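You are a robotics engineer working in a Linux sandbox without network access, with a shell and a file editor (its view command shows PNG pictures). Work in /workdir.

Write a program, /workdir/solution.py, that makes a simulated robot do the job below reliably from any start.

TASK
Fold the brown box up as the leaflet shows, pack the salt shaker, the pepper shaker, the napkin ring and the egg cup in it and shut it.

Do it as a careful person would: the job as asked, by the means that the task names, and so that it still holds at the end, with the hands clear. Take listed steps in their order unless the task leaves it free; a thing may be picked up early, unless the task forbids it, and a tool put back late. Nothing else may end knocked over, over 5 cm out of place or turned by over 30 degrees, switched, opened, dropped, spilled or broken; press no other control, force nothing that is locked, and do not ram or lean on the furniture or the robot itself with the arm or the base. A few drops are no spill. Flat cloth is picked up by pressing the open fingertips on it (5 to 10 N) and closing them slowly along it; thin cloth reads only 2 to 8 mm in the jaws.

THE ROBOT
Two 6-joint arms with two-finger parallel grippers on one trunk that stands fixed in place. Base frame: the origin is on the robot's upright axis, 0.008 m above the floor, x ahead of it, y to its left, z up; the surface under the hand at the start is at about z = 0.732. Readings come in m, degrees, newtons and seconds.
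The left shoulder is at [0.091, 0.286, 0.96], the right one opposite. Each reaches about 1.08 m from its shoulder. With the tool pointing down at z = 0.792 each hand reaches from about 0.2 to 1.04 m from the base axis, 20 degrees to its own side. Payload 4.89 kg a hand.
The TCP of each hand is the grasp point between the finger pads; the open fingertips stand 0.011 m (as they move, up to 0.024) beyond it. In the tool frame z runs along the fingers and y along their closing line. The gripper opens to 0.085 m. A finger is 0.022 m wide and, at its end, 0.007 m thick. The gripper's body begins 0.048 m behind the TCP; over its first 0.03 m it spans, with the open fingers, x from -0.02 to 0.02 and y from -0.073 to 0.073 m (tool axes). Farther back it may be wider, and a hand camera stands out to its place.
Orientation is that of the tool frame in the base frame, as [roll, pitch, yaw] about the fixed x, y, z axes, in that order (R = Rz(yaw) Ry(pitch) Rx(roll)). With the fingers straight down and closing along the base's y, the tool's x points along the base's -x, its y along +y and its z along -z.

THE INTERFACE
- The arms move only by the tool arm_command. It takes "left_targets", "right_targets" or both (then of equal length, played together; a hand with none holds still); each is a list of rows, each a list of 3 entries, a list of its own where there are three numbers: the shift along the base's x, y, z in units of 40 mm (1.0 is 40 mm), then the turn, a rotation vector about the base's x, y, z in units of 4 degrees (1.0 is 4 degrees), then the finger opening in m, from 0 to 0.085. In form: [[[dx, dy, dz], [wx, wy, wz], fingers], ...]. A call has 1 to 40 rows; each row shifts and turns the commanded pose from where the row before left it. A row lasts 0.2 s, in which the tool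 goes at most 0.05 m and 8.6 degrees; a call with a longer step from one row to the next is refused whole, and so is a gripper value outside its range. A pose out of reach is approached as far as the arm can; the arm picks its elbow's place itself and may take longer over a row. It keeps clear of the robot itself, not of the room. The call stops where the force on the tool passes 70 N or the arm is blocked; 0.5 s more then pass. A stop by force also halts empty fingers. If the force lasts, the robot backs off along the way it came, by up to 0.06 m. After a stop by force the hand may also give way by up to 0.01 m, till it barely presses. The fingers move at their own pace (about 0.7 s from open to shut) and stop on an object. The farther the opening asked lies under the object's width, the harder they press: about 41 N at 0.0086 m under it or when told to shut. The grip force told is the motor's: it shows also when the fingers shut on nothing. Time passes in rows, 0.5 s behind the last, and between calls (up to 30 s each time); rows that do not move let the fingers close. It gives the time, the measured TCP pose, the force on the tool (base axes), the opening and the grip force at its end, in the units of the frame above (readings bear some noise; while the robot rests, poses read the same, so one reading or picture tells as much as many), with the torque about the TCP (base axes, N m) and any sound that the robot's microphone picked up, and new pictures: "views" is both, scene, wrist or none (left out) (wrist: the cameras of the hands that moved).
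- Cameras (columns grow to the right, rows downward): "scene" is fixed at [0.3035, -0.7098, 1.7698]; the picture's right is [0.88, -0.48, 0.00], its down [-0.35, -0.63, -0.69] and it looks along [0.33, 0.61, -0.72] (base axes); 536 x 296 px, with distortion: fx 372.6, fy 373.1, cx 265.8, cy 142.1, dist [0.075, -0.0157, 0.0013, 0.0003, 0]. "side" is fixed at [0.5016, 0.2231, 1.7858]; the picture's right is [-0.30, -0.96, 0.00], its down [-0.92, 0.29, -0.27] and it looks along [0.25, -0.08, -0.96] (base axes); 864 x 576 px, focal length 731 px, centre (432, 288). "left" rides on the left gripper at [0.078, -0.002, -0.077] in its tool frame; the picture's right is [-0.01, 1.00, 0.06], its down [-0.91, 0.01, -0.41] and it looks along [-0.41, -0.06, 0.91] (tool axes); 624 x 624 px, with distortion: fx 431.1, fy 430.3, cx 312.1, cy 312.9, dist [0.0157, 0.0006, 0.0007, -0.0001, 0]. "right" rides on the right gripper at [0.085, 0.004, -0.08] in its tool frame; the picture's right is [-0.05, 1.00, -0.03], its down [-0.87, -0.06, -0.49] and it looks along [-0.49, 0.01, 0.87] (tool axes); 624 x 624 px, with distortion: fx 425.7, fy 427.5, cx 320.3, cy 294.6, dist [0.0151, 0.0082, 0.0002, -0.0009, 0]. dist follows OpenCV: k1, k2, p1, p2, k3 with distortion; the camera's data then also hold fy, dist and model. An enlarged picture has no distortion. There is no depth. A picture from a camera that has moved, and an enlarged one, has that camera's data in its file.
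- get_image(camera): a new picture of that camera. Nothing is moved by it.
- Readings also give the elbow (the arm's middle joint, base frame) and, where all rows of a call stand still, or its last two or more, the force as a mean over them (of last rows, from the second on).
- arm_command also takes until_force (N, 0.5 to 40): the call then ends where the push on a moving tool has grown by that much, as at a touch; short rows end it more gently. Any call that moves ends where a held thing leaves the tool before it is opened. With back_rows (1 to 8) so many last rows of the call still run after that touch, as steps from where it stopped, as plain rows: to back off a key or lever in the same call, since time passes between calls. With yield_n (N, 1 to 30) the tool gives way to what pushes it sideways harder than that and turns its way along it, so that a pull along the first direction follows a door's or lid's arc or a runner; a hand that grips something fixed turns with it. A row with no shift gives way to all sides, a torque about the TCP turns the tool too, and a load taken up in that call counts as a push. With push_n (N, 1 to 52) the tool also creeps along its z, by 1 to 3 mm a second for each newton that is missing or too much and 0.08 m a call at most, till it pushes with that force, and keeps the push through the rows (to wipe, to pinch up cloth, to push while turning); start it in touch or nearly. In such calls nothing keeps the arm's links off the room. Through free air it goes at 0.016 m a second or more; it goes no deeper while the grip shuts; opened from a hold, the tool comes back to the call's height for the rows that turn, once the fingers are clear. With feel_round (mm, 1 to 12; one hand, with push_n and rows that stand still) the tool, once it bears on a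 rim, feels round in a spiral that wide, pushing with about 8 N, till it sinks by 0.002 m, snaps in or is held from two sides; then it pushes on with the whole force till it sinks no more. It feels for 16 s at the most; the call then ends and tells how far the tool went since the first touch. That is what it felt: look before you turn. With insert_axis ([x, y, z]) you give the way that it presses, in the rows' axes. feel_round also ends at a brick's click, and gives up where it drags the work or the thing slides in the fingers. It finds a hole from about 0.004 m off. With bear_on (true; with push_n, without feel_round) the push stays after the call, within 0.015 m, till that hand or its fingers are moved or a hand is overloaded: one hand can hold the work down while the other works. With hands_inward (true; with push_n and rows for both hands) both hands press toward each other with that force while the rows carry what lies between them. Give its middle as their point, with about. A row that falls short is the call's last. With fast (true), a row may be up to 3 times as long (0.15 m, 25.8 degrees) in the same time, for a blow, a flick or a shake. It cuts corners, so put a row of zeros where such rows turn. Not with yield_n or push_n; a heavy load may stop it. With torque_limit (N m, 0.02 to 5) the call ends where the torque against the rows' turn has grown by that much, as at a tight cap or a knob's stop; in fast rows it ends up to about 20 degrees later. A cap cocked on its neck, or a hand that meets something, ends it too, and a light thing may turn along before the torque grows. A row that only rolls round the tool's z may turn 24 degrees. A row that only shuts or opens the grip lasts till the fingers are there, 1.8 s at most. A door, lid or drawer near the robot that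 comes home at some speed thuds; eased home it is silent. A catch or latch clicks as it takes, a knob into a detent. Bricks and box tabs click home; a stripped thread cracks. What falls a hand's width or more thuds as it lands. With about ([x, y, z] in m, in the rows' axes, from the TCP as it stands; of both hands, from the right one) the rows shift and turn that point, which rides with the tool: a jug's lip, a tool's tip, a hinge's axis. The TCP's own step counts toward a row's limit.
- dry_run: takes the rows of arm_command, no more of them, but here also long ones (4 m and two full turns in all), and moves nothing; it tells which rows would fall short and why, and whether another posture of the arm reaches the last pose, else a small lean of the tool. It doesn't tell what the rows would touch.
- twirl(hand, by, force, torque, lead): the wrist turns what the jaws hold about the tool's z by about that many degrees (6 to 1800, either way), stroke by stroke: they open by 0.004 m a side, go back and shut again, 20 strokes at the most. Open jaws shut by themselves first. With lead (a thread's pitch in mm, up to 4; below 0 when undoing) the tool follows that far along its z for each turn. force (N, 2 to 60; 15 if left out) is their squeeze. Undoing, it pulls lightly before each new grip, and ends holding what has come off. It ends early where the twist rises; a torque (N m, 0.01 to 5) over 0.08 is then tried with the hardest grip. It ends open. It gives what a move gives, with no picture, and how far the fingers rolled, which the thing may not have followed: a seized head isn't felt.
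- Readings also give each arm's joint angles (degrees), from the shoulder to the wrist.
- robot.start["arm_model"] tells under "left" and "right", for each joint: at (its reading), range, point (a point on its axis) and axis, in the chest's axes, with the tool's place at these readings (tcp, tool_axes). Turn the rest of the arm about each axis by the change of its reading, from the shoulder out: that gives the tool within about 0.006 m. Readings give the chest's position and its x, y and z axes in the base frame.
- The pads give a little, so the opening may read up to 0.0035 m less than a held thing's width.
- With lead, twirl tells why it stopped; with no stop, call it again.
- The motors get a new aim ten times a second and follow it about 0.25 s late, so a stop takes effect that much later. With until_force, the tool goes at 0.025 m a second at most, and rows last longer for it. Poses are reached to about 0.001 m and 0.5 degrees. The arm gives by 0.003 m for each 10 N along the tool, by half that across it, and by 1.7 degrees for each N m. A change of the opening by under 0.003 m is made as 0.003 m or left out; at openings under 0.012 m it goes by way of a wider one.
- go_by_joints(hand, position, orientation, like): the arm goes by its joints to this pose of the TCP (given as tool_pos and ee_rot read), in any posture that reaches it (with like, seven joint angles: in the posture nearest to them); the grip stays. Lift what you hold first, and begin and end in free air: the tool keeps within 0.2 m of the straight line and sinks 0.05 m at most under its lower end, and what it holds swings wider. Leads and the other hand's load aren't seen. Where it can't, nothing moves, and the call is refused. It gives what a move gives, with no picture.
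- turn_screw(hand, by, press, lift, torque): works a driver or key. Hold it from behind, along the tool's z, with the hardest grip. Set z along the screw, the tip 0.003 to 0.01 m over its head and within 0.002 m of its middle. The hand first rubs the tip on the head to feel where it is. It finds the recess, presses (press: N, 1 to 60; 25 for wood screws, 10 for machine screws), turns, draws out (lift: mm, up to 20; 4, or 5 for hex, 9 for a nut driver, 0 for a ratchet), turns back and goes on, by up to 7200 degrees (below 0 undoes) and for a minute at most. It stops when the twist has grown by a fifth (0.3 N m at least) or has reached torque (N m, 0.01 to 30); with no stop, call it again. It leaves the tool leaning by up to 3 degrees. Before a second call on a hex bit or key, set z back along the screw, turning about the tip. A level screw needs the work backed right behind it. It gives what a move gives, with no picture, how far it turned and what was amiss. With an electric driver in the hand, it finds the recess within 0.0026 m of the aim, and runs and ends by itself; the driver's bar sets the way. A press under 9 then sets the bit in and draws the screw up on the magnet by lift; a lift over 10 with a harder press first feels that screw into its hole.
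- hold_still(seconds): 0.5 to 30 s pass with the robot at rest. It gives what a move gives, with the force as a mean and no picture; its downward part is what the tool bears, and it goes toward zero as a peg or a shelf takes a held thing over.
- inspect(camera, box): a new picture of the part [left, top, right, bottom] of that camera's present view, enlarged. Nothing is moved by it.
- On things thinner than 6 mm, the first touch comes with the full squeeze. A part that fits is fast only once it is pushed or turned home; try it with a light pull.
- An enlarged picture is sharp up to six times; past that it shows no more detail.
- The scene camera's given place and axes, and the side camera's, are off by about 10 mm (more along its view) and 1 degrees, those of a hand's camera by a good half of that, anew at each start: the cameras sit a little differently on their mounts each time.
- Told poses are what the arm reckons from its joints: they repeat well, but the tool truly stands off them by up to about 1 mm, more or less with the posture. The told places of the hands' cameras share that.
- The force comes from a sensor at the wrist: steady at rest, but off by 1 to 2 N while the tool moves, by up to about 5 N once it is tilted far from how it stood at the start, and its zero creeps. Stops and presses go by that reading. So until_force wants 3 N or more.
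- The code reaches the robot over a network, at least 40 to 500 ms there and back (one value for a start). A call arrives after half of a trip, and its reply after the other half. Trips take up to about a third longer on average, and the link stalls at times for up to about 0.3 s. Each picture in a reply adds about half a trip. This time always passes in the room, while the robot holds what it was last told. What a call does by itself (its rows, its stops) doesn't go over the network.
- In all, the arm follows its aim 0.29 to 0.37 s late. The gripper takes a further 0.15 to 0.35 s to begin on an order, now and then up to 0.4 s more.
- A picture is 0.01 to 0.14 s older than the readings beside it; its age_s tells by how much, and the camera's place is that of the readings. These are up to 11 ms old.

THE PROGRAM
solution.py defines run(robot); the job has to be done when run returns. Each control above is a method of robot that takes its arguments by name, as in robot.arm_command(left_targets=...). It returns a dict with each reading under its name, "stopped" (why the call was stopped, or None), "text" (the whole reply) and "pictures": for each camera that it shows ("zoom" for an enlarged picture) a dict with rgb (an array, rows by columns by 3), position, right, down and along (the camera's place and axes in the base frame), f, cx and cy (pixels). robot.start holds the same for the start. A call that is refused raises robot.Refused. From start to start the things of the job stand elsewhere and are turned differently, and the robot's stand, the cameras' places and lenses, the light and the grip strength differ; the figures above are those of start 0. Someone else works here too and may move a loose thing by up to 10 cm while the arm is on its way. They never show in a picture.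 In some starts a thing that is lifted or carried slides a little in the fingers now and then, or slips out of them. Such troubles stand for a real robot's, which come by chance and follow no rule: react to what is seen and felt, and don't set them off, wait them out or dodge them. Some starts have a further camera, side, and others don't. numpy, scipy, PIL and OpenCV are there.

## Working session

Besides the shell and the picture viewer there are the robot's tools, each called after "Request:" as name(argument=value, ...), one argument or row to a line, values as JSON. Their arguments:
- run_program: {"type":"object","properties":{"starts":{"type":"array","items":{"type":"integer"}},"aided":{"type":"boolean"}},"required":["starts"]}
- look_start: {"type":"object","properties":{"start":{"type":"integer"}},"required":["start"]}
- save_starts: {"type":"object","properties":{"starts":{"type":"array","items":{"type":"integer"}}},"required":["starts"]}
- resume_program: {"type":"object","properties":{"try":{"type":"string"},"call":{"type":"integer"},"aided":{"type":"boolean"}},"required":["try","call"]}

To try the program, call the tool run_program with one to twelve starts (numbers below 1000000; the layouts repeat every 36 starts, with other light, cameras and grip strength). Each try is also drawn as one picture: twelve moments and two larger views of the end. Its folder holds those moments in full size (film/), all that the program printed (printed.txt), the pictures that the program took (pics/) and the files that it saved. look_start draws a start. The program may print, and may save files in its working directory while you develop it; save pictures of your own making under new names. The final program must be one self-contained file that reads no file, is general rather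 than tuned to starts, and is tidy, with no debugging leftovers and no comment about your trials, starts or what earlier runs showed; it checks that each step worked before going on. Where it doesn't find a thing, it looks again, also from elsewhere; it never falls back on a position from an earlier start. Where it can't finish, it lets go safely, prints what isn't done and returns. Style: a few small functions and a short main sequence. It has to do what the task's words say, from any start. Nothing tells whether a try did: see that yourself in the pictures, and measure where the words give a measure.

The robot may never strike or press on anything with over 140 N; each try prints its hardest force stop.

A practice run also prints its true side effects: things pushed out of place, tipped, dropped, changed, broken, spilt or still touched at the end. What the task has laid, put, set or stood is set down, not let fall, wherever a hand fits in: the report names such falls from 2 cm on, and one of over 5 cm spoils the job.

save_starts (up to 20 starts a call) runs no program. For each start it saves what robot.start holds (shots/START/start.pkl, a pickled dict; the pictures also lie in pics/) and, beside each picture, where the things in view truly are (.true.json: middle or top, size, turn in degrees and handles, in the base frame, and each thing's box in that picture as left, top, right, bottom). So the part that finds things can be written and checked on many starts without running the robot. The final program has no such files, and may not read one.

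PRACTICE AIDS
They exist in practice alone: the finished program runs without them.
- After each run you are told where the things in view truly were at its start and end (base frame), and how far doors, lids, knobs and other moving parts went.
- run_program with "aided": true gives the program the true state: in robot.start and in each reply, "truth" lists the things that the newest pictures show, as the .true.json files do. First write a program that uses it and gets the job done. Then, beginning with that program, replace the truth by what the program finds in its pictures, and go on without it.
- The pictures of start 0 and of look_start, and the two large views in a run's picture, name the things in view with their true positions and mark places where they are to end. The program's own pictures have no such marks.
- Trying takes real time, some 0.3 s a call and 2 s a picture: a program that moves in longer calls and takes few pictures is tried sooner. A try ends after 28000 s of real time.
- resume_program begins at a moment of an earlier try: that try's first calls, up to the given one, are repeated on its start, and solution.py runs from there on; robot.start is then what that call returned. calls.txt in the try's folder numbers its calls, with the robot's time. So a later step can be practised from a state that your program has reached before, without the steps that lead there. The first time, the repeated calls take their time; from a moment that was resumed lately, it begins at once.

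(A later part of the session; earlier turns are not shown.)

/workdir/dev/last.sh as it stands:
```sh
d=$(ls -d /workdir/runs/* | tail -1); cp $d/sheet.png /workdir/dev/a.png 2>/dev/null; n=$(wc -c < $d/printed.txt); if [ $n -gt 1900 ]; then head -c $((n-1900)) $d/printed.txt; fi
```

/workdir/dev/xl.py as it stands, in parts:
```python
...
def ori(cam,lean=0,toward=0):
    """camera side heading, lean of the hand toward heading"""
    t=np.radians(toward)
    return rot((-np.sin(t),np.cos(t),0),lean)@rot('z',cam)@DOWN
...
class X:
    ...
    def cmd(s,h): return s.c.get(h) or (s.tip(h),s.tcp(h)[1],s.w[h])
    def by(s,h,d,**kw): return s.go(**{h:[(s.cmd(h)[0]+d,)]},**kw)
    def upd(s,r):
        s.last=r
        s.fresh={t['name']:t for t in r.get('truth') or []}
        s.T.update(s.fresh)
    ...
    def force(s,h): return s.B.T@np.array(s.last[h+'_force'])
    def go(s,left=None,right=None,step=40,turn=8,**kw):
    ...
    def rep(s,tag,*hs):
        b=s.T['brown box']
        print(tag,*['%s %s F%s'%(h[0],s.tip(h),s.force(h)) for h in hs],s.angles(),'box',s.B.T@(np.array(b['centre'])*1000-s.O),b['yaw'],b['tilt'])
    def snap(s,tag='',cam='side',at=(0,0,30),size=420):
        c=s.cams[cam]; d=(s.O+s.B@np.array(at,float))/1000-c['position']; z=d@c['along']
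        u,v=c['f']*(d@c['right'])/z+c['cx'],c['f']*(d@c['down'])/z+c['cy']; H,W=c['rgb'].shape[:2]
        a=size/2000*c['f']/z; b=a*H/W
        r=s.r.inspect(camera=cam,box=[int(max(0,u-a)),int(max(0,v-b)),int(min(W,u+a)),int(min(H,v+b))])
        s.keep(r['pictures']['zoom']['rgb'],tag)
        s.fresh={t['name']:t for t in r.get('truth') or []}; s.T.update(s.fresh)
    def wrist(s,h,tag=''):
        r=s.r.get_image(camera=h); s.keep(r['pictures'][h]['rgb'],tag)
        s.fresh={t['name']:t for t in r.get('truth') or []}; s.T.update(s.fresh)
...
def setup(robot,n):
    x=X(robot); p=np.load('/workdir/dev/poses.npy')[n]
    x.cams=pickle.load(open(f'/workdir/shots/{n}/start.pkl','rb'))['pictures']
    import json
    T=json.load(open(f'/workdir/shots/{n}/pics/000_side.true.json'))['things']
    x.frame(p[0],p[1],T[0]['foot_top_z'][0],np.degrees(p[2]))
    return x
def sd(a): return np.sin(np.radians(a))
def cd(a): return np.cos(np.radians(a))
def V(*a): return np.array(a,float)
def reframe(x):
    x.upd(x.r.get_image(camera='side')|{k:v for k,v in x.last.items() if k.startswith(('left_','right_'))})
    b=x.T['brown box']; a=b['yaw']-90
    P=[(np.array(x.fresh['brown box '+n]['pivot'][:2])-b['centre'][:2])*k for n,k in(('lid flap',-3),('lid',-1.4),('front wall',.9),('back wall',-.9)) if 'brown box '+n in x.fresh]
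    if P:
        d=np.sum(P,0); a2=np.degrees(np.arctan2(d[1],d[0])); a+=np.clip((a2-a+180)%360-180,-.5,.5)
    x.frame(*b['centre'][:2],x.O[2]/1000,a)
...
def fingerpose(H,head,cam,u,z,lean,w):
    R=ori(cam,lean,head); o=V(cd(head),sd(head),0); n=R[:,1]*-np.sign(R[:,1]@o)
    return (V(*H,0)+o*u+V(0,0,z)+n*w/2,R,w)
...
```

View /workdir/runs/003_start5/pics/001_zoom.png

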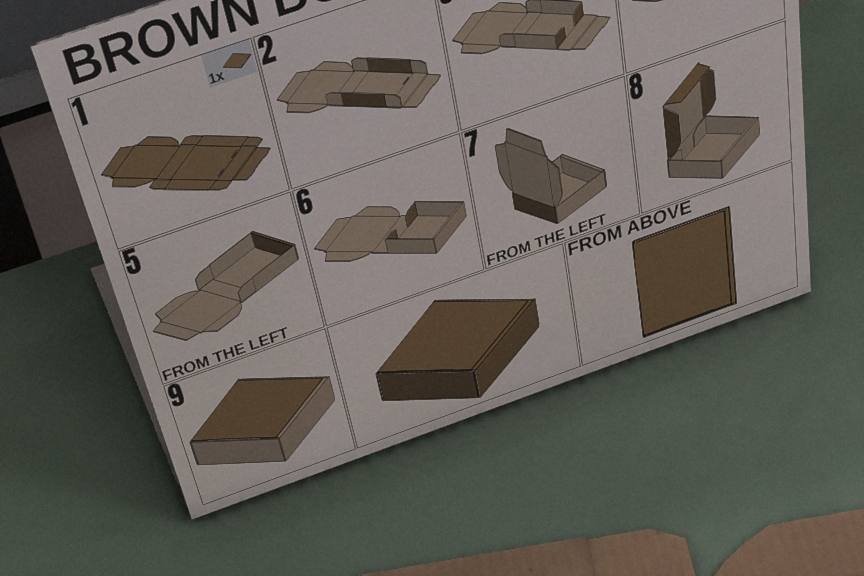

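```bash
cd /workdir; cat > dev/st.py <<'EOF'
from xl import *
SG={'left':1,'right':-1}; OT={'left':'right','right':'left'}
def lift(x,h,z=120):
    for _ in range(3):
        p=x.cmd(h)[0].copy(); p[2]=z
        r=x.go(**{h:[(p,)]},step=25); x.c[h]=None
        if not r['stopped']: break
def park(x,h,X=0):
    lift(x,h); x.go(**{h:[((X,SG[h]*190,130),)]})
def press(x,h,p,R=None,f=25,z=110):
    R=ori(SG[h]*90,25,SG[h]*90) if R is None else R
    x.go(**{h:[((*p,z),R,0)]}); x.go(**{h:[((*p,14),)]},step=25)
    x.go(**{h:[((*p,0),)]},step=2,until_force=4)
    x.go(**{h:[(None,)]*2},push_n=f,bear_on=True,insert_axis=[0,0,-1]); x.rep('hold',h)
def uz(x,h,H,head):
    p,R,w=x.cmd(h); o=V(cd(head),sd(head),0); n=R[:,1]*-np.sign(R[:,1]@o); q=p-n*w/2-V(*H,0); return q@o,q[2]
def run_path(x,h,path,tag,n=0,**kw):
    n=n or len(path)
    for k in range(0,len(path),n):
        x.go(**{h:path[k:k+n]},**kw); x.rep(tag,h)
def prise2(x,h,H,head,cam,r,top=40,w=45,n=0,over=(2.5,4.5),z0=90):
    P=lambda u,z:fingerpose(H,head,cam,u,z,8,w)
    x.go(**{h:[P(r+7,z0)]}); x.go(**{h:[P(r+6,5)]},step=25)
    x.go(**{h:[P(r+6,-4)]},step=1,until_force=3); u,z=uz(x,h,H,head); x.rep('table %.1f %.1f'%(u,z),h)
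    z+=0.3
    x.go(**{h:[P(r+5,z)]})
    x.go(**{h:[P(r-6,z)]},step=1,until_force=4); e,z2=uz(x,h,H,head); x.rep('edge %.1f %.1f'%(e,z2),h)
    path=[P(e-over[0],z)]
    for f in np.linspace(0,1,12)[1:]:
        a=top*f; o=over[0]+(over[1]-over[0])*min(1,f*3)
        path.append(P(e-r+(r-o)*cd(a),z+(r-o)*sd(a)))
    run_path(x,h,path,'prise',n)
    x.go(**{h:[P(e-r+(r+8)*cd(top),r*sd(top)-4),P(e+7,r*sd(15))]},step=10); x.rep('let',h)
    return e-r
def swing(x,h,H,head,cam,r,top,wait=10,w=35,n=0,lean=25):
    def P(a):
        d=np.interp(a,(14,35,65),(r*sd(14)-3,r*sd(14)-2,14)); l=np.interp(a,(120,170),(lean,8))
        b=min(l,90-a)
        return fingerpose(H,head,cam,r*cd(a)+1.6*sd(a)-d*sd(b),1.6+r*sd(a)-1.6*cd(a)-d*cd(b),l,w)
    x.go(**{h:[fingerpose(H,head,cam,r+5,4,lean,w)]},step=10)
    run_path(x,h,[P(a) for a in np.linspace(14,top,18)],'swing',n,step=8)
    if wait: x.upd(x.r.hold_still(seconds=wait))
    x.go(**{h:[P(a) for a in np.linspace(top,.55*top,5)]},step=15)
    x.by(h,V(8*cd(head),8*sd(head),50)); x.rep('off',h)
def side(x,h,n=0):
    s=SG[h]; e=prise2(x,h,(0,s*91.5),s*90,180,53.3,n=n)
    swing(x,h,(0,s*(91.5+e)),s*90,180,53.3,130,n=n)
def ear(x,h,f,top=145,wait=8,n=0,z=24,r=42):
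    s=SG[h]
    def P(a):
        d=V(f*cd(a),-s*sd(a),0); nr=V(f*sd(a),s*cd(a),0)
        return (V(f*83.2,s*(91.5+.2*(z+6)),z)+d*r+nr*(1.6+max(abs(nr[0])*11+abs(nr[1])*6,abs(nr[0])*7.5+abs(nr[1])*13)),ori(180),0)
    p=P(-20); x.go(**{h:[(p[0]+(0,0,70),*p[1:])]}); x.go(**{h:[p]},step=25)
    run_path(x,h,[P(a) for a in np.linspace(-10,top,15)],'ear',n,step=12)
    if wait: x.upd(x.r.hold_still(seconds=wait))
    x.go(**{h:[P(a) for a in np.linspace(top,80,5)]},step=15); x.rep('off',h); lift(x,h,90)
EOF
cat > solution.py <<'EOF'
import sys; sys.path.insert(0,'/workdir/dev')
from st import *
def run(robot):
    x=setup(robot,4); reframe(x)
    park(x,'right'); press(x,'left',(0,55))
    side(x,'right',n=3); x.snap('side1'); park(x,'right'); park(x,'left'); reframe(x)
    press(x,'right',(-20,-45)); side(x,'left'); x.snap('side2')
    ear(x,'left',1,n=3); x.snap('ear1'); park(x,'left'); park(x,'right'); reframe(x)
    press(x,'left',(-45,45)); ear(x,'right',1); x.snap('ear2'); x.snap('ear2','scene'); x.wrist('right')
EOF
```

```text
(no output)
```

Request:
resume_program(
  try="012_start4",
  call=5,
  aided=true,
)

```text
start 4: the program ran to its end; ended at 186 s after 79 calls; force stops 0; side effects: order box is still touched; picture: runs/015_start4/film.png
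truly, at the start (base frame, m): brown box middle [0.668, 0.071, 0.74], turned 90.0 degrees; salt shaker middle [0.599, 0.45, 0.759], turned 166.0 degrees; brown box inside top [0.666, 0.071, 0.741], turned 90.0 degrees; pepper shaker middle [0.599, 0.343, 0.759], turned -15.0 degrees; napkin ring middle [0.729, 0.277, 0.752], turned -40.0 degrees; egg cup middle [0.785, 0.341, 0.758], turned 59.0 degrees; brown box left back ear middle [0.555, -0.047, 0.74], turned to 0.0 degrees (shut 90.0, open 0.0); brown box back wall middle [0.554, 0.071, 0.74], turned to -0.0 degrees (shut 90.0, open 0.0); brown box left side middle [0.667, -0.047, 0.74], turned to 0.0 degrees (shut 90.0, open 0.0); brown box left lid wing middle [0.443, -0.036, 0.74], turned to 0.0 degrees (shut 90.0, open 0.0); brown box lid middle [0.446, 0.072, 0.74], turned to 0.0 degrees (shut 90.0, open 0.0); brown box right back ear middle [0.556, 0.189, 0.74], turned to 0.0 degrees (shut 90.0, open 0.0); brown box left front ear middle [0.78, -0.047, 0.74], turned to -0.0 degrees (shut 90.0, open 0.0); brown box right lid wing middle [0.443, 0.179, 0.74], turned to 0.0 degrees (shut 90.0, open 0.0); brown box lid flap middle [0.343, 0.072, 0.74], turned to 0.0 degrees (shut 90.0, open 0.0); brown box right side middle [0.668, 0.189, 0.74], turned to 0.0 degrees (shut 90.0, open 0.0)
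truly, at the end (base frame, m): brown box middle [0.631, 0.01, 0.74], turned 90.0 degrees; salt shaker middle [0.599, 0.45, 0.759], turned 166.0 degrees; brown box inside top [0.63, 0.01, 0.741], turned 90.0 degrees; pepper shaker middle [0.599, 0.343, 0.759], turned -15.0 degrees; napkin ring middle [0.729, 0.277, 0.752], turned -40.0 degrees; egg cup middle [0.785, 0.341, 0.758], turned 59.0 degrees; brown box right side middle [0.631, 0.11, 0.765], turned to 71.5 degrees (shut 90.0, open 0.0); brown box right back ear middle [0.519, 0.11, 0.765], turned to 0.0 degrees (shut 90.0, open 0.0); brown box back wall middle [0.518, 0.01, 0.74], turned to 0.0 degrees (shut 90.0, open 0.0); brown box front wall middle [0.745, 0.01, 0.74], turned to 0.0 degrees (shut 90.0, open 0.0); brown box left front ear middle [0.744, -0.108, 0.74], turned to 0.0 degrees (shut 90.0, open 0.0); brown box wall top middle [0.774, 0.01, 0.74], turned to -0.0 degrees (shut 90.0, open 0.0); brown box right front ear middle [0.717, 0.082, 0.774], turned to 84.6 degrees (shut 90.0, open 0.0); brown box inner wall middle [0.804, 0.01, 0.74], turned to -0.0 degrees (shut 90.0, open 0.0); brown box left side middle [0.631, -0.108, 0.74], turned to 0.0 degrees (shut 90.0, open 0.0); brown box lid middle [0.41, 0.01, 0.74], turned to -0.0 degrees (shut 90.0, open 0.0)
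truly, parts that move: brown box left back ear turns from 90 (shut) to 0 (open) degrees: 0 at the start, 0 to 0 on the way, 0 at the end; brown box back wall turns from 90 (shut) to 0 (open) degrees: -0 at the start, -0 to -0 on the way, 0 at the end; brown box left side turns from 90 (shut) to 0 (open) degrees: 0 at the start, 0 to 0 on the way, 0 at the end; brown box left lid wing turns from 90 (shut) to 0 (open) degrees: 0 at the start, 0 to 0.1 on the way, 0.1 at the end; brown box lid turns from 90 (shut) to 0 (open) degrees: 0 at the start, 0 to 0 on the way, -0 at the end; brown box right back ear turns from 90 (shut) to 0 (open) degrees: 0 at the start, 0 to 0 on the way, 0 at the end; brown box left front ear turns from 90 (shut) to 0 (open) degrees: -0 at the start, -0 to -0 on the way, 0 at the end; brown box right lid wing turns from 90 (shut) to 0 (open) degrees: 0 at the start, 0 to 0 on the way, 0 at the end
hold l [ 0.7 55.3  7.6] F[-7.9  2.5 22.6]  box [0. 0. 2.] 90.0 0
table 59.3 1.2 r [  -0.4 -128.5    4.3] F[ 0.2 -0.1 -0.6]  box [0. 0. 2.] 90.0 0
edge 51.7 2.9 r [   0.8 -120.9    5.9] F[-0.3 -0.2  3.3]  box [0. 0. 2.] 90.0 0
prise r [  -0.7 -117.3    9.3] F[ 0.1  0.2 -0.4]  box [0. 0. 2.] 90.0 0
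prise r [  -0.3 -113.9   18.7] F[ 0.1 -0.1 -0.4]  box [0. 0. 2.] 90.0 0
prise r [  -0.5 -110.6   26. ] F[-0.1  0.1 -0.8]  box [0. 0. 2.] 90.0 0
prise r [  -0.6 -105.3   34.5] F[-0.1  0.6 -0.9]  box [-0. -1.  2.] 90.0 0
let r [  -0.3 -128.    15.6] F[-0.1  0.8 -0.2]  box [-0. -1.  2.] 90.0 0
swing r [  -0.6 -117.1   20.2] F[-0.3  0.5 -1. ]  box [-0. -1.  2.] 90.0 0
swing r [  -0.1 -105.4   34.3] F[-0.4  0.1 -0.7]  box [-0. -1.  2.] 90.0 0
swing r [  0.1 -89.2  42.3] F[-0.2  0.3 -0.7]  box [-0. -1.  2.] 90.0 0
swing r [  0.2 -76.2  45.8] F[ 0.   0.3 -0.4]  box [-0. -1.  2.] 90.0 0
swing r [ -0.3 -62.3  43.6] F[-0.1  0.4 -0.5]  box [-0. -1.  2.] 90.0 0
swing r [ -0.1 -49.2  36.8] F[ 0.1  0.6 -0.1]  box [-0. -1.  2.] 90.0 0
off r [ -0.  -96.3  93.2] F[-0.1  0.4 -0.6]  box [ 1. -1.  2.] 90.0 0
hold r [-20.4 -45.4   7.2] F[-6.  -0.8 23. ]  box [0. 0. 2.] 90.0 0
table 59.0 1.4 l [ -0.3 128.2   4.4] F[-0.7  0.5 -0.1]  box [0. 0. 2.] 90.0 0
edge 52.4 2.2 l [  0.2 121.6   5.3] F[ 0.3  2.3 -0.7] rs=1 box [0. 0. 2.] 90.0 0
prise l [  0.3 108.7  36.5] F[ 0.2 10.7  2.2] rs=38 box [0. 0. 2.] 90.0 0
let l [  0.5 128.3  16.3] F[-1.   0.3  0. ] rs=14 box [0. 0. 2.] 90.0 0
swing l [-0.1 51.7 40. ] F[-0.7  4.   2.4] rs=127 box [ 1. -0.  2.] 90.0 0
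off l [-0.7 96.1 95.3] F[-2.   1.2 -1.5] rs=75 box [ 1. -0.  2.] 90.0 0
ear l [126.8 103.6  24.9] F[-2.6  1.1  3.4] rfe=7 rs=86 box [ 1. -0.  2.] 90.0 0
ear l [123.7  78.9  23.9] F[-0.5  1.4  0.2] rfe=39 rs=91 box [ 1. -0.  2.] 90.0 0
ear l [104.4  58.5  23.7] F[ 1.1  0.5 -0.2] rfe=80 rs=88 box [ 1. -0.  2.] 90.0 0
ear l [80.2 53.1 23.4] F[ 0.5 -0.2  0.3] rfe=116 rs=80 box [ 1. -0.  2.] 90.0 0
ear l [58.8 60.2 23.4] F[ 0.4 -0.8 -0.4] rfe=142 rs=72 box [ 1. -0.  2.] 90.0 0
off l [103.5  58.2  22.6] F[-0.5 -0.1 -0.4] rfe=85 rs=72 box [ 1. -0.  2.] 90.0 0
hold l [-44.8  45.3   7.7] F[-7.6  1.8 23.5] rfe=85 rs=72 box [0. 0. 2.] 90.0 0
ear r [ 58.3 -60.2  23.8] F[0.1 0.6 0.1] rfe=85 rs=72 box [1. 0. 2.] 90.0 0
off r [104.3 -58.5  23.9] F[-0.5  0.4  0. ] rfe=85 rs=72 box [1. 0. 2.] 90.0 0
```

```bash
cd /workdir; sh dev/last.sh
```

```text
hold l [ 0.7 55.3  7.6] F[-7.9  2.5 22.6]  box [0. 0. 2.] 90.0 0
table 59.3 1.2 r [  -0.4 -128.5    4.3] F[ 0.2 -0.1 -0.6]  box [0. 0. 2.] 90.0 0
edge 51.7 2.9 r [   0.8 -120.9    5.9] F[-0.3 -0.2  3.3]  box [0. 0. 2.] 90.0 0
prise r [  -0.7 -117.3    9.3] F[ 0.1  0.2 -0.4]  box [0. 0. 2.] 90.0 0
prise r [  -0.3 -113.9   18.7] F[ 0.1 -0.1 -0.4]  box [0. 0. 2.] 90.0 0
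prise r [  -0.5 -110.6   26. ] F[-0.1  0.1 -0.8]  box [0. 0. 2.] 90.0 
```

View /workdir/dev/a.png

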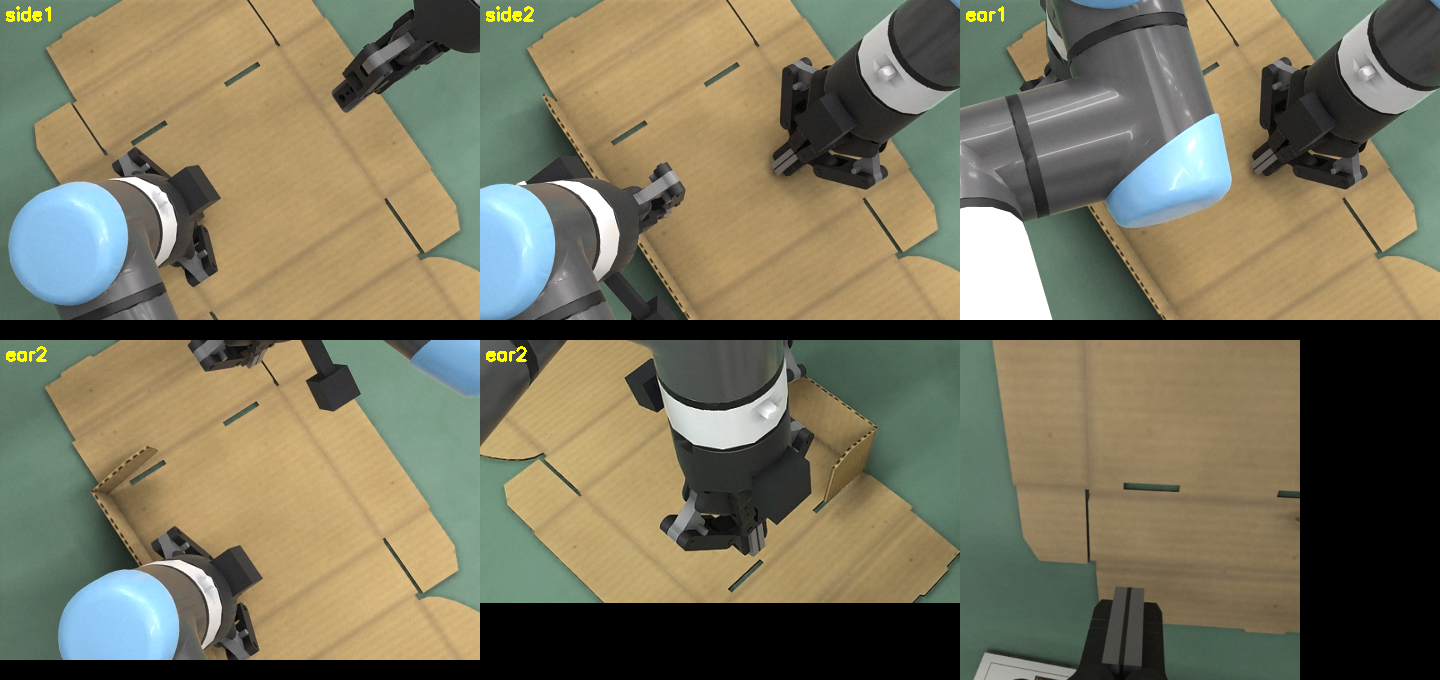

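```bash
cd /workdir; python3 - <<'EOF'
s=open('dev/st.py').read()
a=s.index("    x.go(**{h:[P(r+6,-4)]}"); b=s.index("    path=[P(e-over[0],z)]")
s=s[:a]+'''    f0=x.force(h); o=V(cd(head),sd(head),0)
    for z in (-2,-3.5,-5):
        x.go(**{h:[P(r+6,z)]},step=3)
        if (x.force(h)-f0)[2]>2: break
    u,z=muz(x,h,H,head); x.rep('table %.1f %.1f'%(u,z),h)
    for u in (r-3,r-5,r-7):
        x.go(**{h:[P(r+5,z)]*(u==r-3)+[P(u,z)]},step=3)
        if (x.force(h)-f0)@o>3.5: break
    e,z2=muz(x,h,H,head); x.rep('edge %.1f %.1f'%(e,z2),h)
'''+s[b:]
s+='''
def muz(x,h,H,head):
    p,R,w=x.tip(h),x.tcp(h)[1],x.last[h+'_width']*1000; o=V(cd(head),sd(head),0); n=R[:,1]*-np.sign(R[:,1]@o); q=p-n*w/2-V(*H,0); return q@o,q[2]
'''
open('dev/st.py','w').write(s)
EOF
cat > solution.py <<'EOF'
import sys; sys.path.insert(0,'/workdir/dev')
from st import *
def run(robot):
    x=setup(robot,4); reframe(x)
    side(x,'right'); ear(x,'right',1); x.snap('ear2')
    prise2(x,'right',(86.6,0),0,-90,110,n=3,over=(2.5,3.5)); x.snap('front'); x.snap('front','scene',at=(80,0,30)); x.wrist('right')
EOF
```

```text
(no output)
```

Request:
resume_program(
  try="015_start4",
  call=79,
  aided=true,
)

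```text
start 4: the program ran to its end; ended at 251 s after 31 calls; force stops 0; side effects: order box is still touched; picture: runs/016_start4/film.png
truly, at the start (base frame, m): brown box middle [0.668, 0.071, 0.74], turned 90.0 degrees; salt shaker middle [0.599, 0.45, 0.759], turned 166.0 degrees; brown box inside top [0.666, 0.071, 0.741], turned 90.0 degrees; pepper shaker middle [0.599, 0.343, 0.759], turned -15.0 degrees; napkin ring middle [0.729, 0.277, 0.752], turned -40.0 degrees; egg cup middle [0.785, 0.341, 0.758], turned 59.0 degrees; brown box left back ear middle [0.555, -0.047, 0.74], turned to 0.0 degrees (shut 90.0, open 0.0); brown box back wall middle [0.554, 0.071, 0.74], turned to -0.0 degrees (shut 90.0, open 0.0); brown box left side middle [0.667, -0.047, 0.74], turned to 0.0 degrees (shut 90.0, open 0.0); brown box left lid wing middle [0.443, -0.036, 0.74], turned to 0.0 degrees (shut 90.0, open 0.0); brown box lid middle [0.446, 0.072, 0.74], turned to 0.0 degrees (shut 90.0, open 0.0); brown box right back ear middle [0.556, 0.189, 0.74], turned to 0.0 degrees (shut 90.0, open 0.0); brown box left front ear middle [0.78, -0.047, 0.74], turned to -0.0 degrees (shut 90.0, open 0.0); brown box right lid wing middle [0.443, 0.179, 0.74], turned to 0.0 degrees (shut 90.0, open 0.0); brown box lid flap middle [0.343, 0.072, 0.74], turned to 0.0 degrees (shut 90.0, open 0.0); brown box right side middle [0.668, 0.189, 0.74], turned to 0.0 degrees (shut 90.0, open 0.0)
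truly, at the end (base frame, m): brown box middle [0.632, 0.011, 0.74], turned 90.0 degrees; salt shaker middle [0.599, 0.45, 0.759], turned 166.0 degrees; brown box inside top [0.631, 0.011, 0.741], turned 90.0 degrees; pepper shaker middle [0.599, 0.343, 0.759], turned -15.0 degrees; napkin ring middle [0.729, 0.277, 0.752], turned -40.0 degrees; egg cup middle [0.785, 0.341, 0.758], turned 59.0 degrees; brown box inner wall middle [0.805, 0.011, 0.74], turned to -0.2 degrees (shut 90.0, open 0.0); brown box right side middle [0.632, 0.111, 0.765], turned to 71.5 degrees (shut 90.0, open 0.0); brown box wall top middle [0.775, 0.011, 0.74], turned to -0.2 degrees (shut 90.0, open 0.0); brown box right back ear middle [0.519, 0.11, 0.765], turned to 0.0 degrees (shut 90.0, open 0.0); brown box front wall middle [0.746, 0.011, 0.74], turned to 0.2 degrees (shut 90.0, open 0.0); brown box back wall middle [0.519, 0.01, 0.74], turned to 0.0 degrees (shut 90.0, open 0.0); brown box left front ear middle [0.719, -0.061, 0.774], turned to 83.6 degrees (shut 90.0, open 0.0); brown box right front ear middle [0.718, 0.083, 0.774], turned to 84.6 degrees (shut 90.0, open 0.0); brown box left side middle [0.633, -0.089, 0.765], turned to 71.5 degrees (shut 90.0, open 0.0); brown box left back ear middle [0.52, -0.09, 0.765], turned to 0.0 degrees (shut 90.0, open 0.0)
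truly, parts that move: brown box left back ear turns from 90 (shut) to 0 (open) degrees: 0 at the start, 0 to 0 on the way, 0 at the end; brown box back wall turns from 90 (shut) to 0 (open) degrees: -0 at the start, -0 to -0 on the way, 0 at the end; brown box left side turns from 90 (shut) to 0 (open) degrees: 0 at the start, 0 to 126.6 on the way, 71.5 at the end; brown box left lid wing turns from 90 (shut) to 0 (open) degrees: 0 at the start, 0 to 0.1 on the way, 0.1 at the end; brown box lid turns from 90 (shut) to 0 (open) degrees: 0 at the start, 0 to 0 on the way, -0 at the end; brown box right back ear turns from 90 (shut) to 0 (open) degrees: 0 at the start, 0 to 0 on the way, 0 at the end; brown box left front ear turns from 90 (shut) to 0 (open) degrees: -0 at the start, -0 to 141.7 on the way, 83.6 at the end; brown box right lid wing turns from 90 (shut) to 0 (open) degrees: 0 at the start, 0 to 0 on the way, 0 at the end
table 59.4 0.6 r [   0.3 -128.6    3.5] F[-1.8  0.4  5.8] rfe=85 rs=72 box [0. 0. 2.] 90.0 0
edge 52.2 1.0 r [   0.2 -121.2    3.9] F[ 0.5 -5.4  1.2] rfe=85 rs=72 box [0. 0. 2.] 90.0 0
prise r [   1.  -108.6   36.1] F[ 1.2 -8.5  0.8] ls=37 rfe=85 rs=72 box [1. 1. 2.] 90.0 0
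let r [   0.2 -128.1   16.8] F[-0.2  0.1  0.2] ls=14 rfe=85 rs=72 box [1. 1. 2.] 90.0 0
swing r [  0.3 -50.4  40.6] F[-1.5 -2.3  2.6] ls=127 rfe=85 rs=72 box [1. 1. 2.] 90.0 0
off r [  0.2 -97.2  96.2] F[ 0.1  0.6 -0.8] ls=74 rfe=85 rs=72 box [1. 1. 2.] 90.0 0
ear r [ 58.9 -59.   24.4] F[1.  0.4 0.4] lfe=142 ls=72 rfe=85 rs=72 box [1. 1. 2.] 90.0 0
off r [103.7 -58.5  24.1] F[-0.1  0.1  0.2] lfe=84 ls=72 rfe=85 rs=72 box [2. 1. 2.] 90.0 0
table 117.1 0.6 r [181.3  -0.7   3.6] F[-0.5  0.1  2.9] lfe=84 ls=72 rfe=85 rs=72 box [2. 1. 2.] 90.0 0
edge 111.4 1.8 r [174.9  -0.7   4.8] F[ 8.7  0.1 -0.3] lfe=84 ls=72 rfe=85 rs=72 box [1. 1. 2.] 90.0 0
prise r [174.3  -0.8  18.4] F[ 4.9 -1.5 -0.9] fw=4 iw=3 lfe=84 ls=72 rfe=85 rs=72 wt=3 box [1. 1. 2.] 90.0 0
prise r [169.1  -0.5  37.8] F[ 4.2 -1.2 -0.5] fw=11 iw=7 lfe=84 ls=72 rfe=85 rs=72 wt=8 box [1. 1. 2.] 90.0 0
prise r [159.5   0.3  55.6] F[ 0.  -0.3 -1. ] lfe=84 ls=72 rfe=85 rs=72 box [1. 1. 2.] 90.0 0
prise r [148.3   0.2  72.9] F[ 0.2 -0.2 -0.7] lfe=84 ls=72 rfe=85 rs=72 box [1. 1. 2.] 90.0 0
let r [183.2  -0.1  32.5] F[ 0.1 -0.5 -0.5] lfe=84 ls=72 rfe=85 rs=72 box [1. 1. 2.] 90.0 0
```

```bash
cd /workdir; sh dev/last.sh
```

```text
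(no output)
```

View /workdir/dev/a.png

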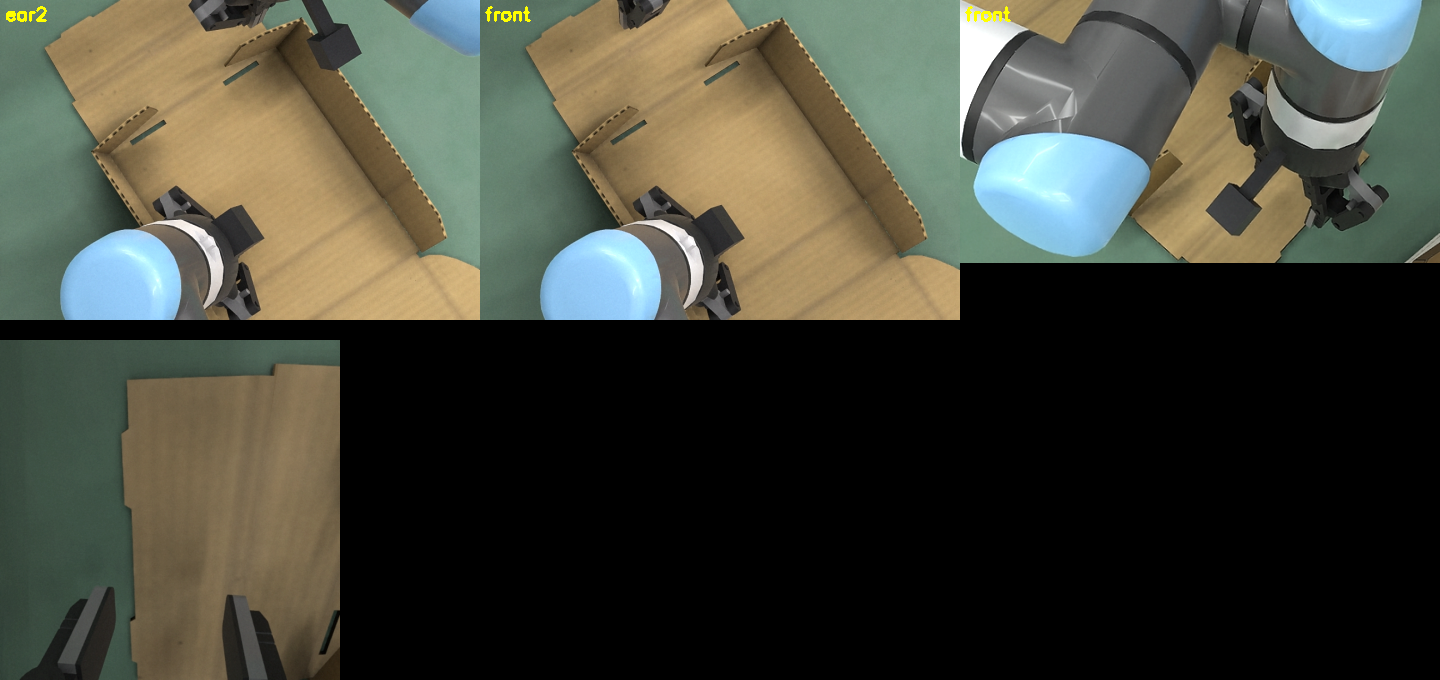

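```bash
cd /workdir; python3 - <<'EOF'
s=open('dev/st.py').read()
s=s.replace("[P(r+5,z)]*(u==r-3)+[P(u,z)]","[P(r+5,z-1)]*(u==r-3)+[P(u,z-1)]").replace("@o>3.5","@o>4.5").replace("path=[P(e-over[0],z)]","path=[P(e-over[0],z-.5)]")
s+='''
def E(a): return V(cd(a),sd(a))
def chain(t1,ph,d=50):
    return V(0,1.6)+53.1*E(t1)+6.7*E(t1+ph/2)+d*E(t1+ph)+1.6*E(t1+ph-90)
def frontup(x,h,n=0,Y=0):
    cam=SG[h]*90; H=(86.6,Y)
    e=prise2(x,h,(146.4,Y),0,cam,50,over=(3,5))
    def P(t1):
        ph=np.interp(t1,(0,30,85),(14,28,32)); A=t1+ph
        d=np.interp(A,(14,35,65),(9,10,14)); b=min(25,90-A)
        return fingerpose(H,0,cam,*(chain(t1,ph)-d*E(90-b)+(e,0)),25,35)
    x.go(**{h:[fingerpose(H,0,cam,116,4,25,35)]},step=10)
    run_path(x,h,[P(a) for a in np.linspace(0,80,18)],'swing',n,step=10)
    x.go(**{h:[P(a) for a in np.linspace(80,35,5)]},step=20); x.by(h,(15,0,40)); x.rep('off',h)
def roll(x,h,n=0,Y=0,w=40):
    cam=SG[h]*90; H=(86.6,Y)
    def P(t1,ph,l=15,d=34):
        nr=E(t1+ph-90); a,b=E(-l),E(90-l)
        c=min([-w*a,-(w+6)*a,-(w+13)*a+6*b,-(w+13)*a+22*b],key=lambda c:c@nr)
        along=E(t1+ph); ref=-(w+6)*a
        return fingerpose(H,0,cam,*(chain(t1,ph,d)-nr*(c@nr)-along*(ref@along)),l,w)
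    p=P(35,20); x.go(**{h:[(p[0]+(12,0,50),*p[1:]),(p[0]+(12,0,0),)]},step=20)
    run_path(x,h,[P(t,np.interp(t,(35,86),(20,35))) for t in np.linspace(35,86,8)]+[P(86,p) for p in np.linspace(45,100,8)],'over',n,step=10)
    Q=lambda z,w,l=0:fingerpose(H,0,cam,2,z,l,w)
    run_path(x,h,[Q(40,w,5),Q(32,w),Q(26,w-2),Q(22,34),Q(21,28),Q(20,22),Q(20,16),Q(20,10)],'down',n//2,step=4)
    x.go(**{h:[(None,None,3)]*3}); x.rep('pinch %.1f'%(x.last[h+'_width']*1000),h)
    x.go(**{h:[(None,None,40)]*3}); x.rep('open',h); lift(x,h); x.rep('up',h)
'''
open('dev/st.py','w').write(s)
EOF
cat > solution.py <<'EOF'
import sys; sys.path.insert(0,'/workdir/dev')
from st import *
def run(robot):
    x=setup(robot,4); reframe(x)
    frontup(x,'right',n=6); x.snap('front'); x.snap('front','scene',at=(80,0,30)); x.wrist('right')
    roll(x,'right',n=4); x.snap('front'); x.snap('front','scene',at=(80,0,30)); x.wrist('right')
EOF
tail -2 runs/016_start4/calls.txt
```

```text
109 250.2 s inspect
110 250.7 s get_image
```

Request:
resume_program(
  try="016_start4",
  call=110,
  aided=true,
)

```text
start 4: the program ran to its end; ended at 302 s after 31 calls; force stops 0; side effects: order box is still touched; picture: runs/017_start4/film.png
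truly, at the start (base frame, m): brown box middle [0.668, 0.071, 0.74], turned 90.0 degrees; salt shaker middle [0.599, 0.45, 0.759], turned 166.0 degrees; brown box inside top [0.666, 0.071, 0.741], turned 90.0 degrees; pepper shaker middle [0.599, 0.343, 0.759], turned -15.0 degrees; napkin ring middle [0.729, 0.277, 0.752], turned -40.0 degrees; egg cup middle [0.785, 0.341, 0.758], turned 59.0 degrees; brown box left back ear middle [0.555, -0.047, 0.74], turned to 0.0 degrees (shut 90.0, open 0.0); brown box back wall middle [0.554, 0.071, 0.74], turned to -0.0 degrees (shut 90.0, open 0.0); brown box left side middle [0.667, -0.047, 0.74], turned to 0.0 degrees (shut 90.0, open 0.0); brown box left lid wing middle [0.443, -0.036, 0.74], turned to 0.0 degrees (shut 90.0, open 0.0); brown box lid middle [0.446, 0.072, 0.74], turned to 0.0 degrees (shut 90.0, open 0.0); brown box right back ear middle [0.556, 0.189, 0.74], turned to 0.0 degrees (shut 90.0, open 0.0); brown box left front ear middle [0.78, -0.047, 0.74], turned to -0.0 degrees (shut 90.0, open 0.0); brown box right lid wing middle [0.443, 0.179, 0.74], turned to 0.0 degrees (shut 90.0, open 0.0); brown box lid flap middle [0.343, 0.072, 0.74], turned to 0.0 degrees (shut 90.0, open 0.0); brown box right side middle [0.668, 0.189, 0.74], turned to 0.0 degrees (shut 90.0, open 0.0)
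truly, at the end (base frame, m): brown box middle [0.632, 0.01, 0.74], turned 90.0 degrees; salt shaker middle [0.599, 0.45, 0.759], turned 166.0 degrees; brown box inside top [0.63, 0.01, 0.741], turned 90.0 degrees; pepper shaker middle [0.599, 0.343, 0.759], turned -15.0 degrees; napkin ring middle [0.729, 0.277, 0.752], turned -40.0 degrees; egg cup middle [0.785, 0.341, 0.758], turned 59.0 degrees; brown box right side middle [0.632, 0.11, 0.765], turned to 71.5 degrees (shut 90.0, open 0.0); brown box right back ear middle [0.519, 0.11, 0.765], turned to 0.0 degrees (shut 90.0, open 0.0); brown box back wall middle [0.519, 0.01, 0.74], turned to 0.0 degrees (shut 90.0, open 0.0); brown box right front ear middle [0.718, 0.083, 0.774], turned to 84.6 degrees (shut 90.0, open 0.0); brown box left front ear middle [0.719, -0.062, 0.774], turned to 83.6 degrees (shut 90.0, open 0.0); brown box front wall middle [0.745, 0.01, 0.74], turned to 0.0 degrees (shut 90.0, open 0.0); brown box wall top middle [0.775, 0.01, 0.74], turned to 0.5 degrees (shut 90.0, open 0.0); brown box left side middle [0.632, -0.09, 0.765], turned to 71.5 degrees (shut 90.0, open 0.0); brown box left back ear middle [0.52, -0.09, 0.765], turned to 0.0 degrees (shut 90.0, open 0.0); brown box inner wall middle [0.805, 0.011, 0.74], turned to 0.1 degrees (shut 90.0, open 0.0)
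truly, parts that move: brown box left back ear turns from 90 (shut) to 0 (open) degrees: 0 at the start, 0 to 0 on the way, 0 at the end; brown box back wall turns from 90 (shut) to 0 (open) degrees: -0 at the start, -0 to -0 on the way, 0 at the end; brown box left side turns from 90 (shut) to 0 (open) degrees: 0 at the start, 0 to 126.6 on the way, 71.5 at the end; brown box left lid wing turns from 90 (shut) to 0 (open) degrees: 0 at the start, 0 to 0 on the way, 0 at the end; brown box lid turns from 90 (shut) to 0 (open) degrees: 0 at the start, 0 to 0 on the way, -0 at the end; brown box right back ear turns from 90 (shut) to 0 (open) degrees: 0 at the start, 0 to 0 on the way, 0 at the end; brown box left front ear turns from 90 (shut) to 0 (open) degrees: -0 at the start, -0 to 141.7 on the way, 83.6 at the end; brown box right lid wing turns from 90 (shut) to 0 (open) degrees: 0 at the start, 0 to 0 on the way, 0 at the end
table 57.1 0.7 r [181.1   0.3   3.8] F[-0.  -0.3  4.1] lfe=84 ls=72 rfe=85 rs=72 box [0. 0. 2.] 90.0 0
edge 50.7 0.6 r [174.1  -1.    3.7] F[ 8.4 -0.2  0. ] lfe=84 ls=72 rfe=85 rs=72 box [-0. -1.  2.] 90.0 0
prise r [164.   -1.   35.4] F[11.9 -1.   2.4] fw=3 iw=15 lfe=84 ls=72 rfe=85 rs=72 wt=15 box [-0. -1.  2.] 90.0 0
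let r [182.2  -0.   16.8] F[ 0.4 -0.4 -0.4] lfe=84 ls=72 rfe=85 rs=72 box [-0. -1.  2.] 90.0 0
   > right hand out of reach, approached as far as the arm can: row 2 (row 2: joint 3 at its end (1 is at the shoulder); short by 0.005 m and 5.0 degrees)
swing r [150.4  -1.   62.1] F[ 0.3 -0.4 -0.3] lfe=84 ls=72 rfe=85 rs=72 box [-0. -1.  2.] 90.0 0
swing r [109.1  -0.4  94.9] F[ 0.4 -0.1 -0.7] lfe=84 ls=72 rfe=85 rs=72 box [-0. -1.  2.] 90.0 0
swing r [ 63.5  -0.6 104.7] F[ 0.7 -0.7 -0.5] lfe=84 ls=72 rfe=85 rs=72 box [-0. -1.  2.] 90.0 0
off r [147.9  -0.4 118. ] F[ 0.4 -0.4 -0.4] lfe=84 ls=72 rfe=85 rs=72 box [-0. -1.  2.] 90.0 0
over r [150.1  -0.6  81.1] F[ 0.4  0.1 -0.5] lfe=84 ls=72 rfe=85 rs=72 box [-0. -1.  2.] 90.0 0
over r [93.9 -0.2 87.8] F[ 0.2  0.1 -0.2] lfe=84 ls=72 rfe=85 rs=72 box [-0. -1.  2.] 90.0 0
over r [77.2  0.5 73.3] F[0.4 0.1 0. ] lfe=84 ls=72 rfe=85 rs=72 box [-0. -1.  2.] 90.0 0
over r [72.1  0.1 55.8] F[0.2 0.1 0.1] lfe=84 ls=72 rfe=85 rs=72 box [-0. -1.  2.] 90.0 0
down r [63.4  0.6 36.4] F[0.2 0.2 0.4] lfe=84 ls=72 rfe=85 rs=72 box [-0. -1.  2.] 90.0 0
down r [67.2  0.1 26.6] F[0.1 0.9 0.7] lfe=84 ls=72 rfe=85 rs=72 box [-0. -1.  2.] 90.0 0
down r [73.3 -0.1 24.8] F[-0.3  0.6  0.4] lfe=84 ls=72 rfe=85 rs=72 box [-0. -1.  2.] 90.0 0
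down r [79.1  0.6 24.3] F[-0.1  0.5  0.2] lfe=84 ls=72 rfe=85 rs=72 box [-0. -1.  2.] 90.0 0
pinch 3.2 r [79.2 -0.2 24.9] F[-0.3  0.3  0.3] lfe=84 ls=72 rfe=85 rs=72 box [-0. -1.  2.] 90.0 0
open r [78.8  0.7 24.1] F[0.1 0.2 0.5] lfe=84 ls=72 rfe=85 rs=72 box [-0. -1.  2.] 90.0 0
up r [ 78.5   0.3 124.8] F[0.3 0.6 0.2] lfe=84 ls=72 rfe=85 rs=72 box [-0. -1.  2.] 90.0 0
```

```bash
cd /workdir; sh dev/last.sh
```

```text
table 57.1 0.7 r [181.1   0.3   3.8] F[-0.  -0.3  4.1] lfe=84 ls=72 rfe=
```

View /workdir/dev/a.png

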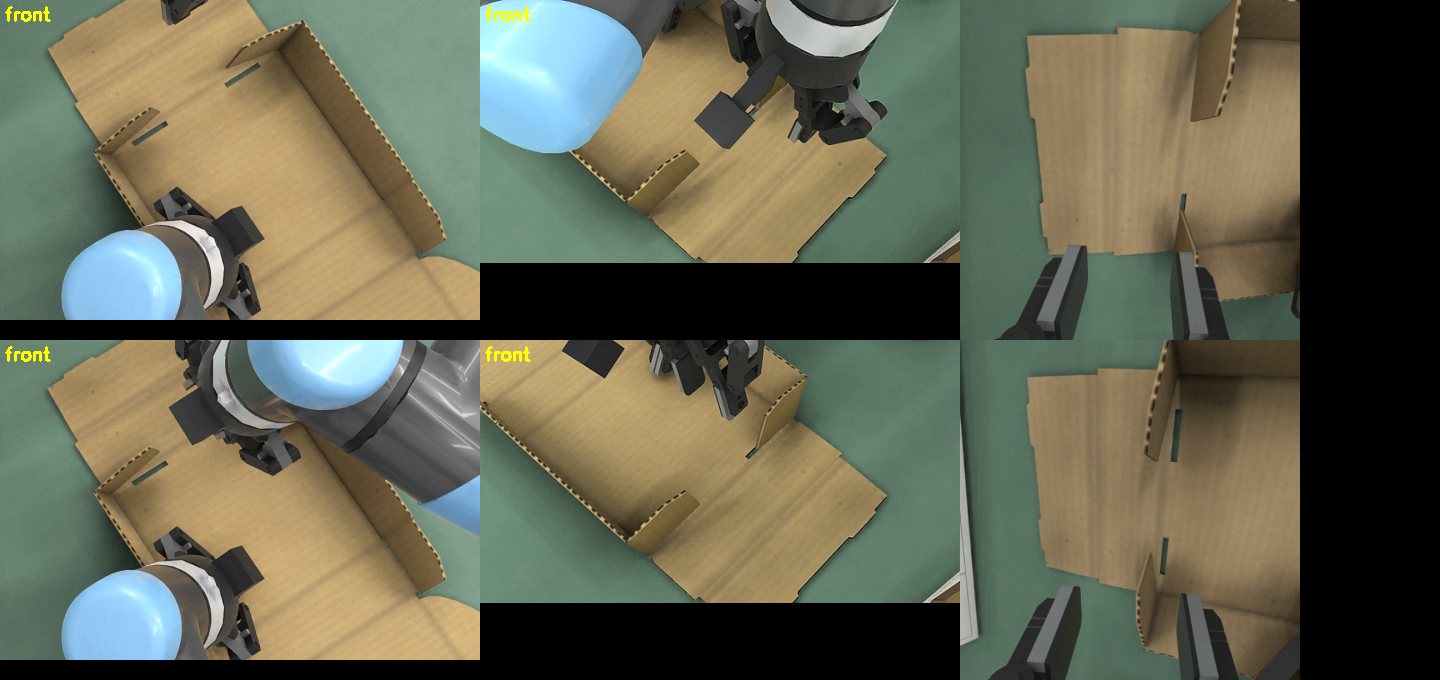

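```bash
cd /workdir
python3 - <<'EOF'
s=open('dev/st.py').read()
s=s[:s.index("def frontup")]+'''
def roll(x,h,n=0,Y=-15,w=40):
    cam=SG[h]*90; H=(86.6,Y)
    prise2(x,h,(143,Y),0,cam,53.5,top=70,over=(3,5),back=24)
    def P(t1,ph,l=10,d=34,w=w):
        nr=E(t1+ph-90); a,b=E(-l),E(90-l)
        if t1+ph<90-l: return fingerpose(H,0,cam,*(chain(t1,ph)+(w+13)*a-16*b),l,w)
        c=min([-w*a,-(w+6)*a,-(w+13)*a+6*b],key=lambda c:c@nr)
        along=E(t1+ph); ref=-(w+6)*a
        return fingerpose(H,0,cam,*(chain(t1,ph,d)-nr*(c@nr)-along*(ref@along)),l,w)
    p=P(0,24,w=0); x.by(h,(0,0,30)); x.go(**{h:[(p[0]+(8,0,35),*p[1:])]}); x.go(**{h:[(p[0]+(8,0,0),)]},step=20)
    run_path(x,h,[P(t,np.interp(t,(0,15,86),(24,42,50)),w=np.interp(t,(20,60),(0,w))) for t in np.linspace(0,86,16)]+[P(86,p) for p in np.linspace(55,100,8)],'over',n,step=10)
    Q=lambda z,w,l=0:fingerpose(H,0,cam,2,z,l,w)
    run_path(x,h,[Q(40,w,5),Q(32,w),Q(26,w-2),Q(22,34),Q(21,28),Q(20,22),Q(20,16),Q(20,10)],'down',n//2,step=4)
    x.go(**{h:[(None,None,3)]*3}); x.rep('pinch %.1f'%(x.last[h+'_width']*1000),h)
    x.go(**{h:[(None,None,40)]*3}); x.rep('open',h); lift(x,h); x.rep('up',h)
'''
s=s.replace("over=(2.5,4.5),z0=90)","over=(2.5,4.5),z0=90,back=15)").replace("[P(e-r+(r+8)*cd(top),r*sd(top)-4),P(e+7,r*sd(15))]","[P(e-r+(r+5)*cd(a),(r+5)*sd(a)) for a in np.linspace(top,back,4)]")
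open('dev/st.py','w').write(s)
EOF
cat > solution.py <<'EOF'
import sys; sys.path.insert(0,'/workdir/dev')
from st import *
def run(robot):
    x=setup(robot,4); reframe(x)
    roll(x,'right',n=4); x.snap('front'); x.snap('front','scene',at=(80,0,30)); x.wrist('right')
EOF
```

```text
(no output)
```

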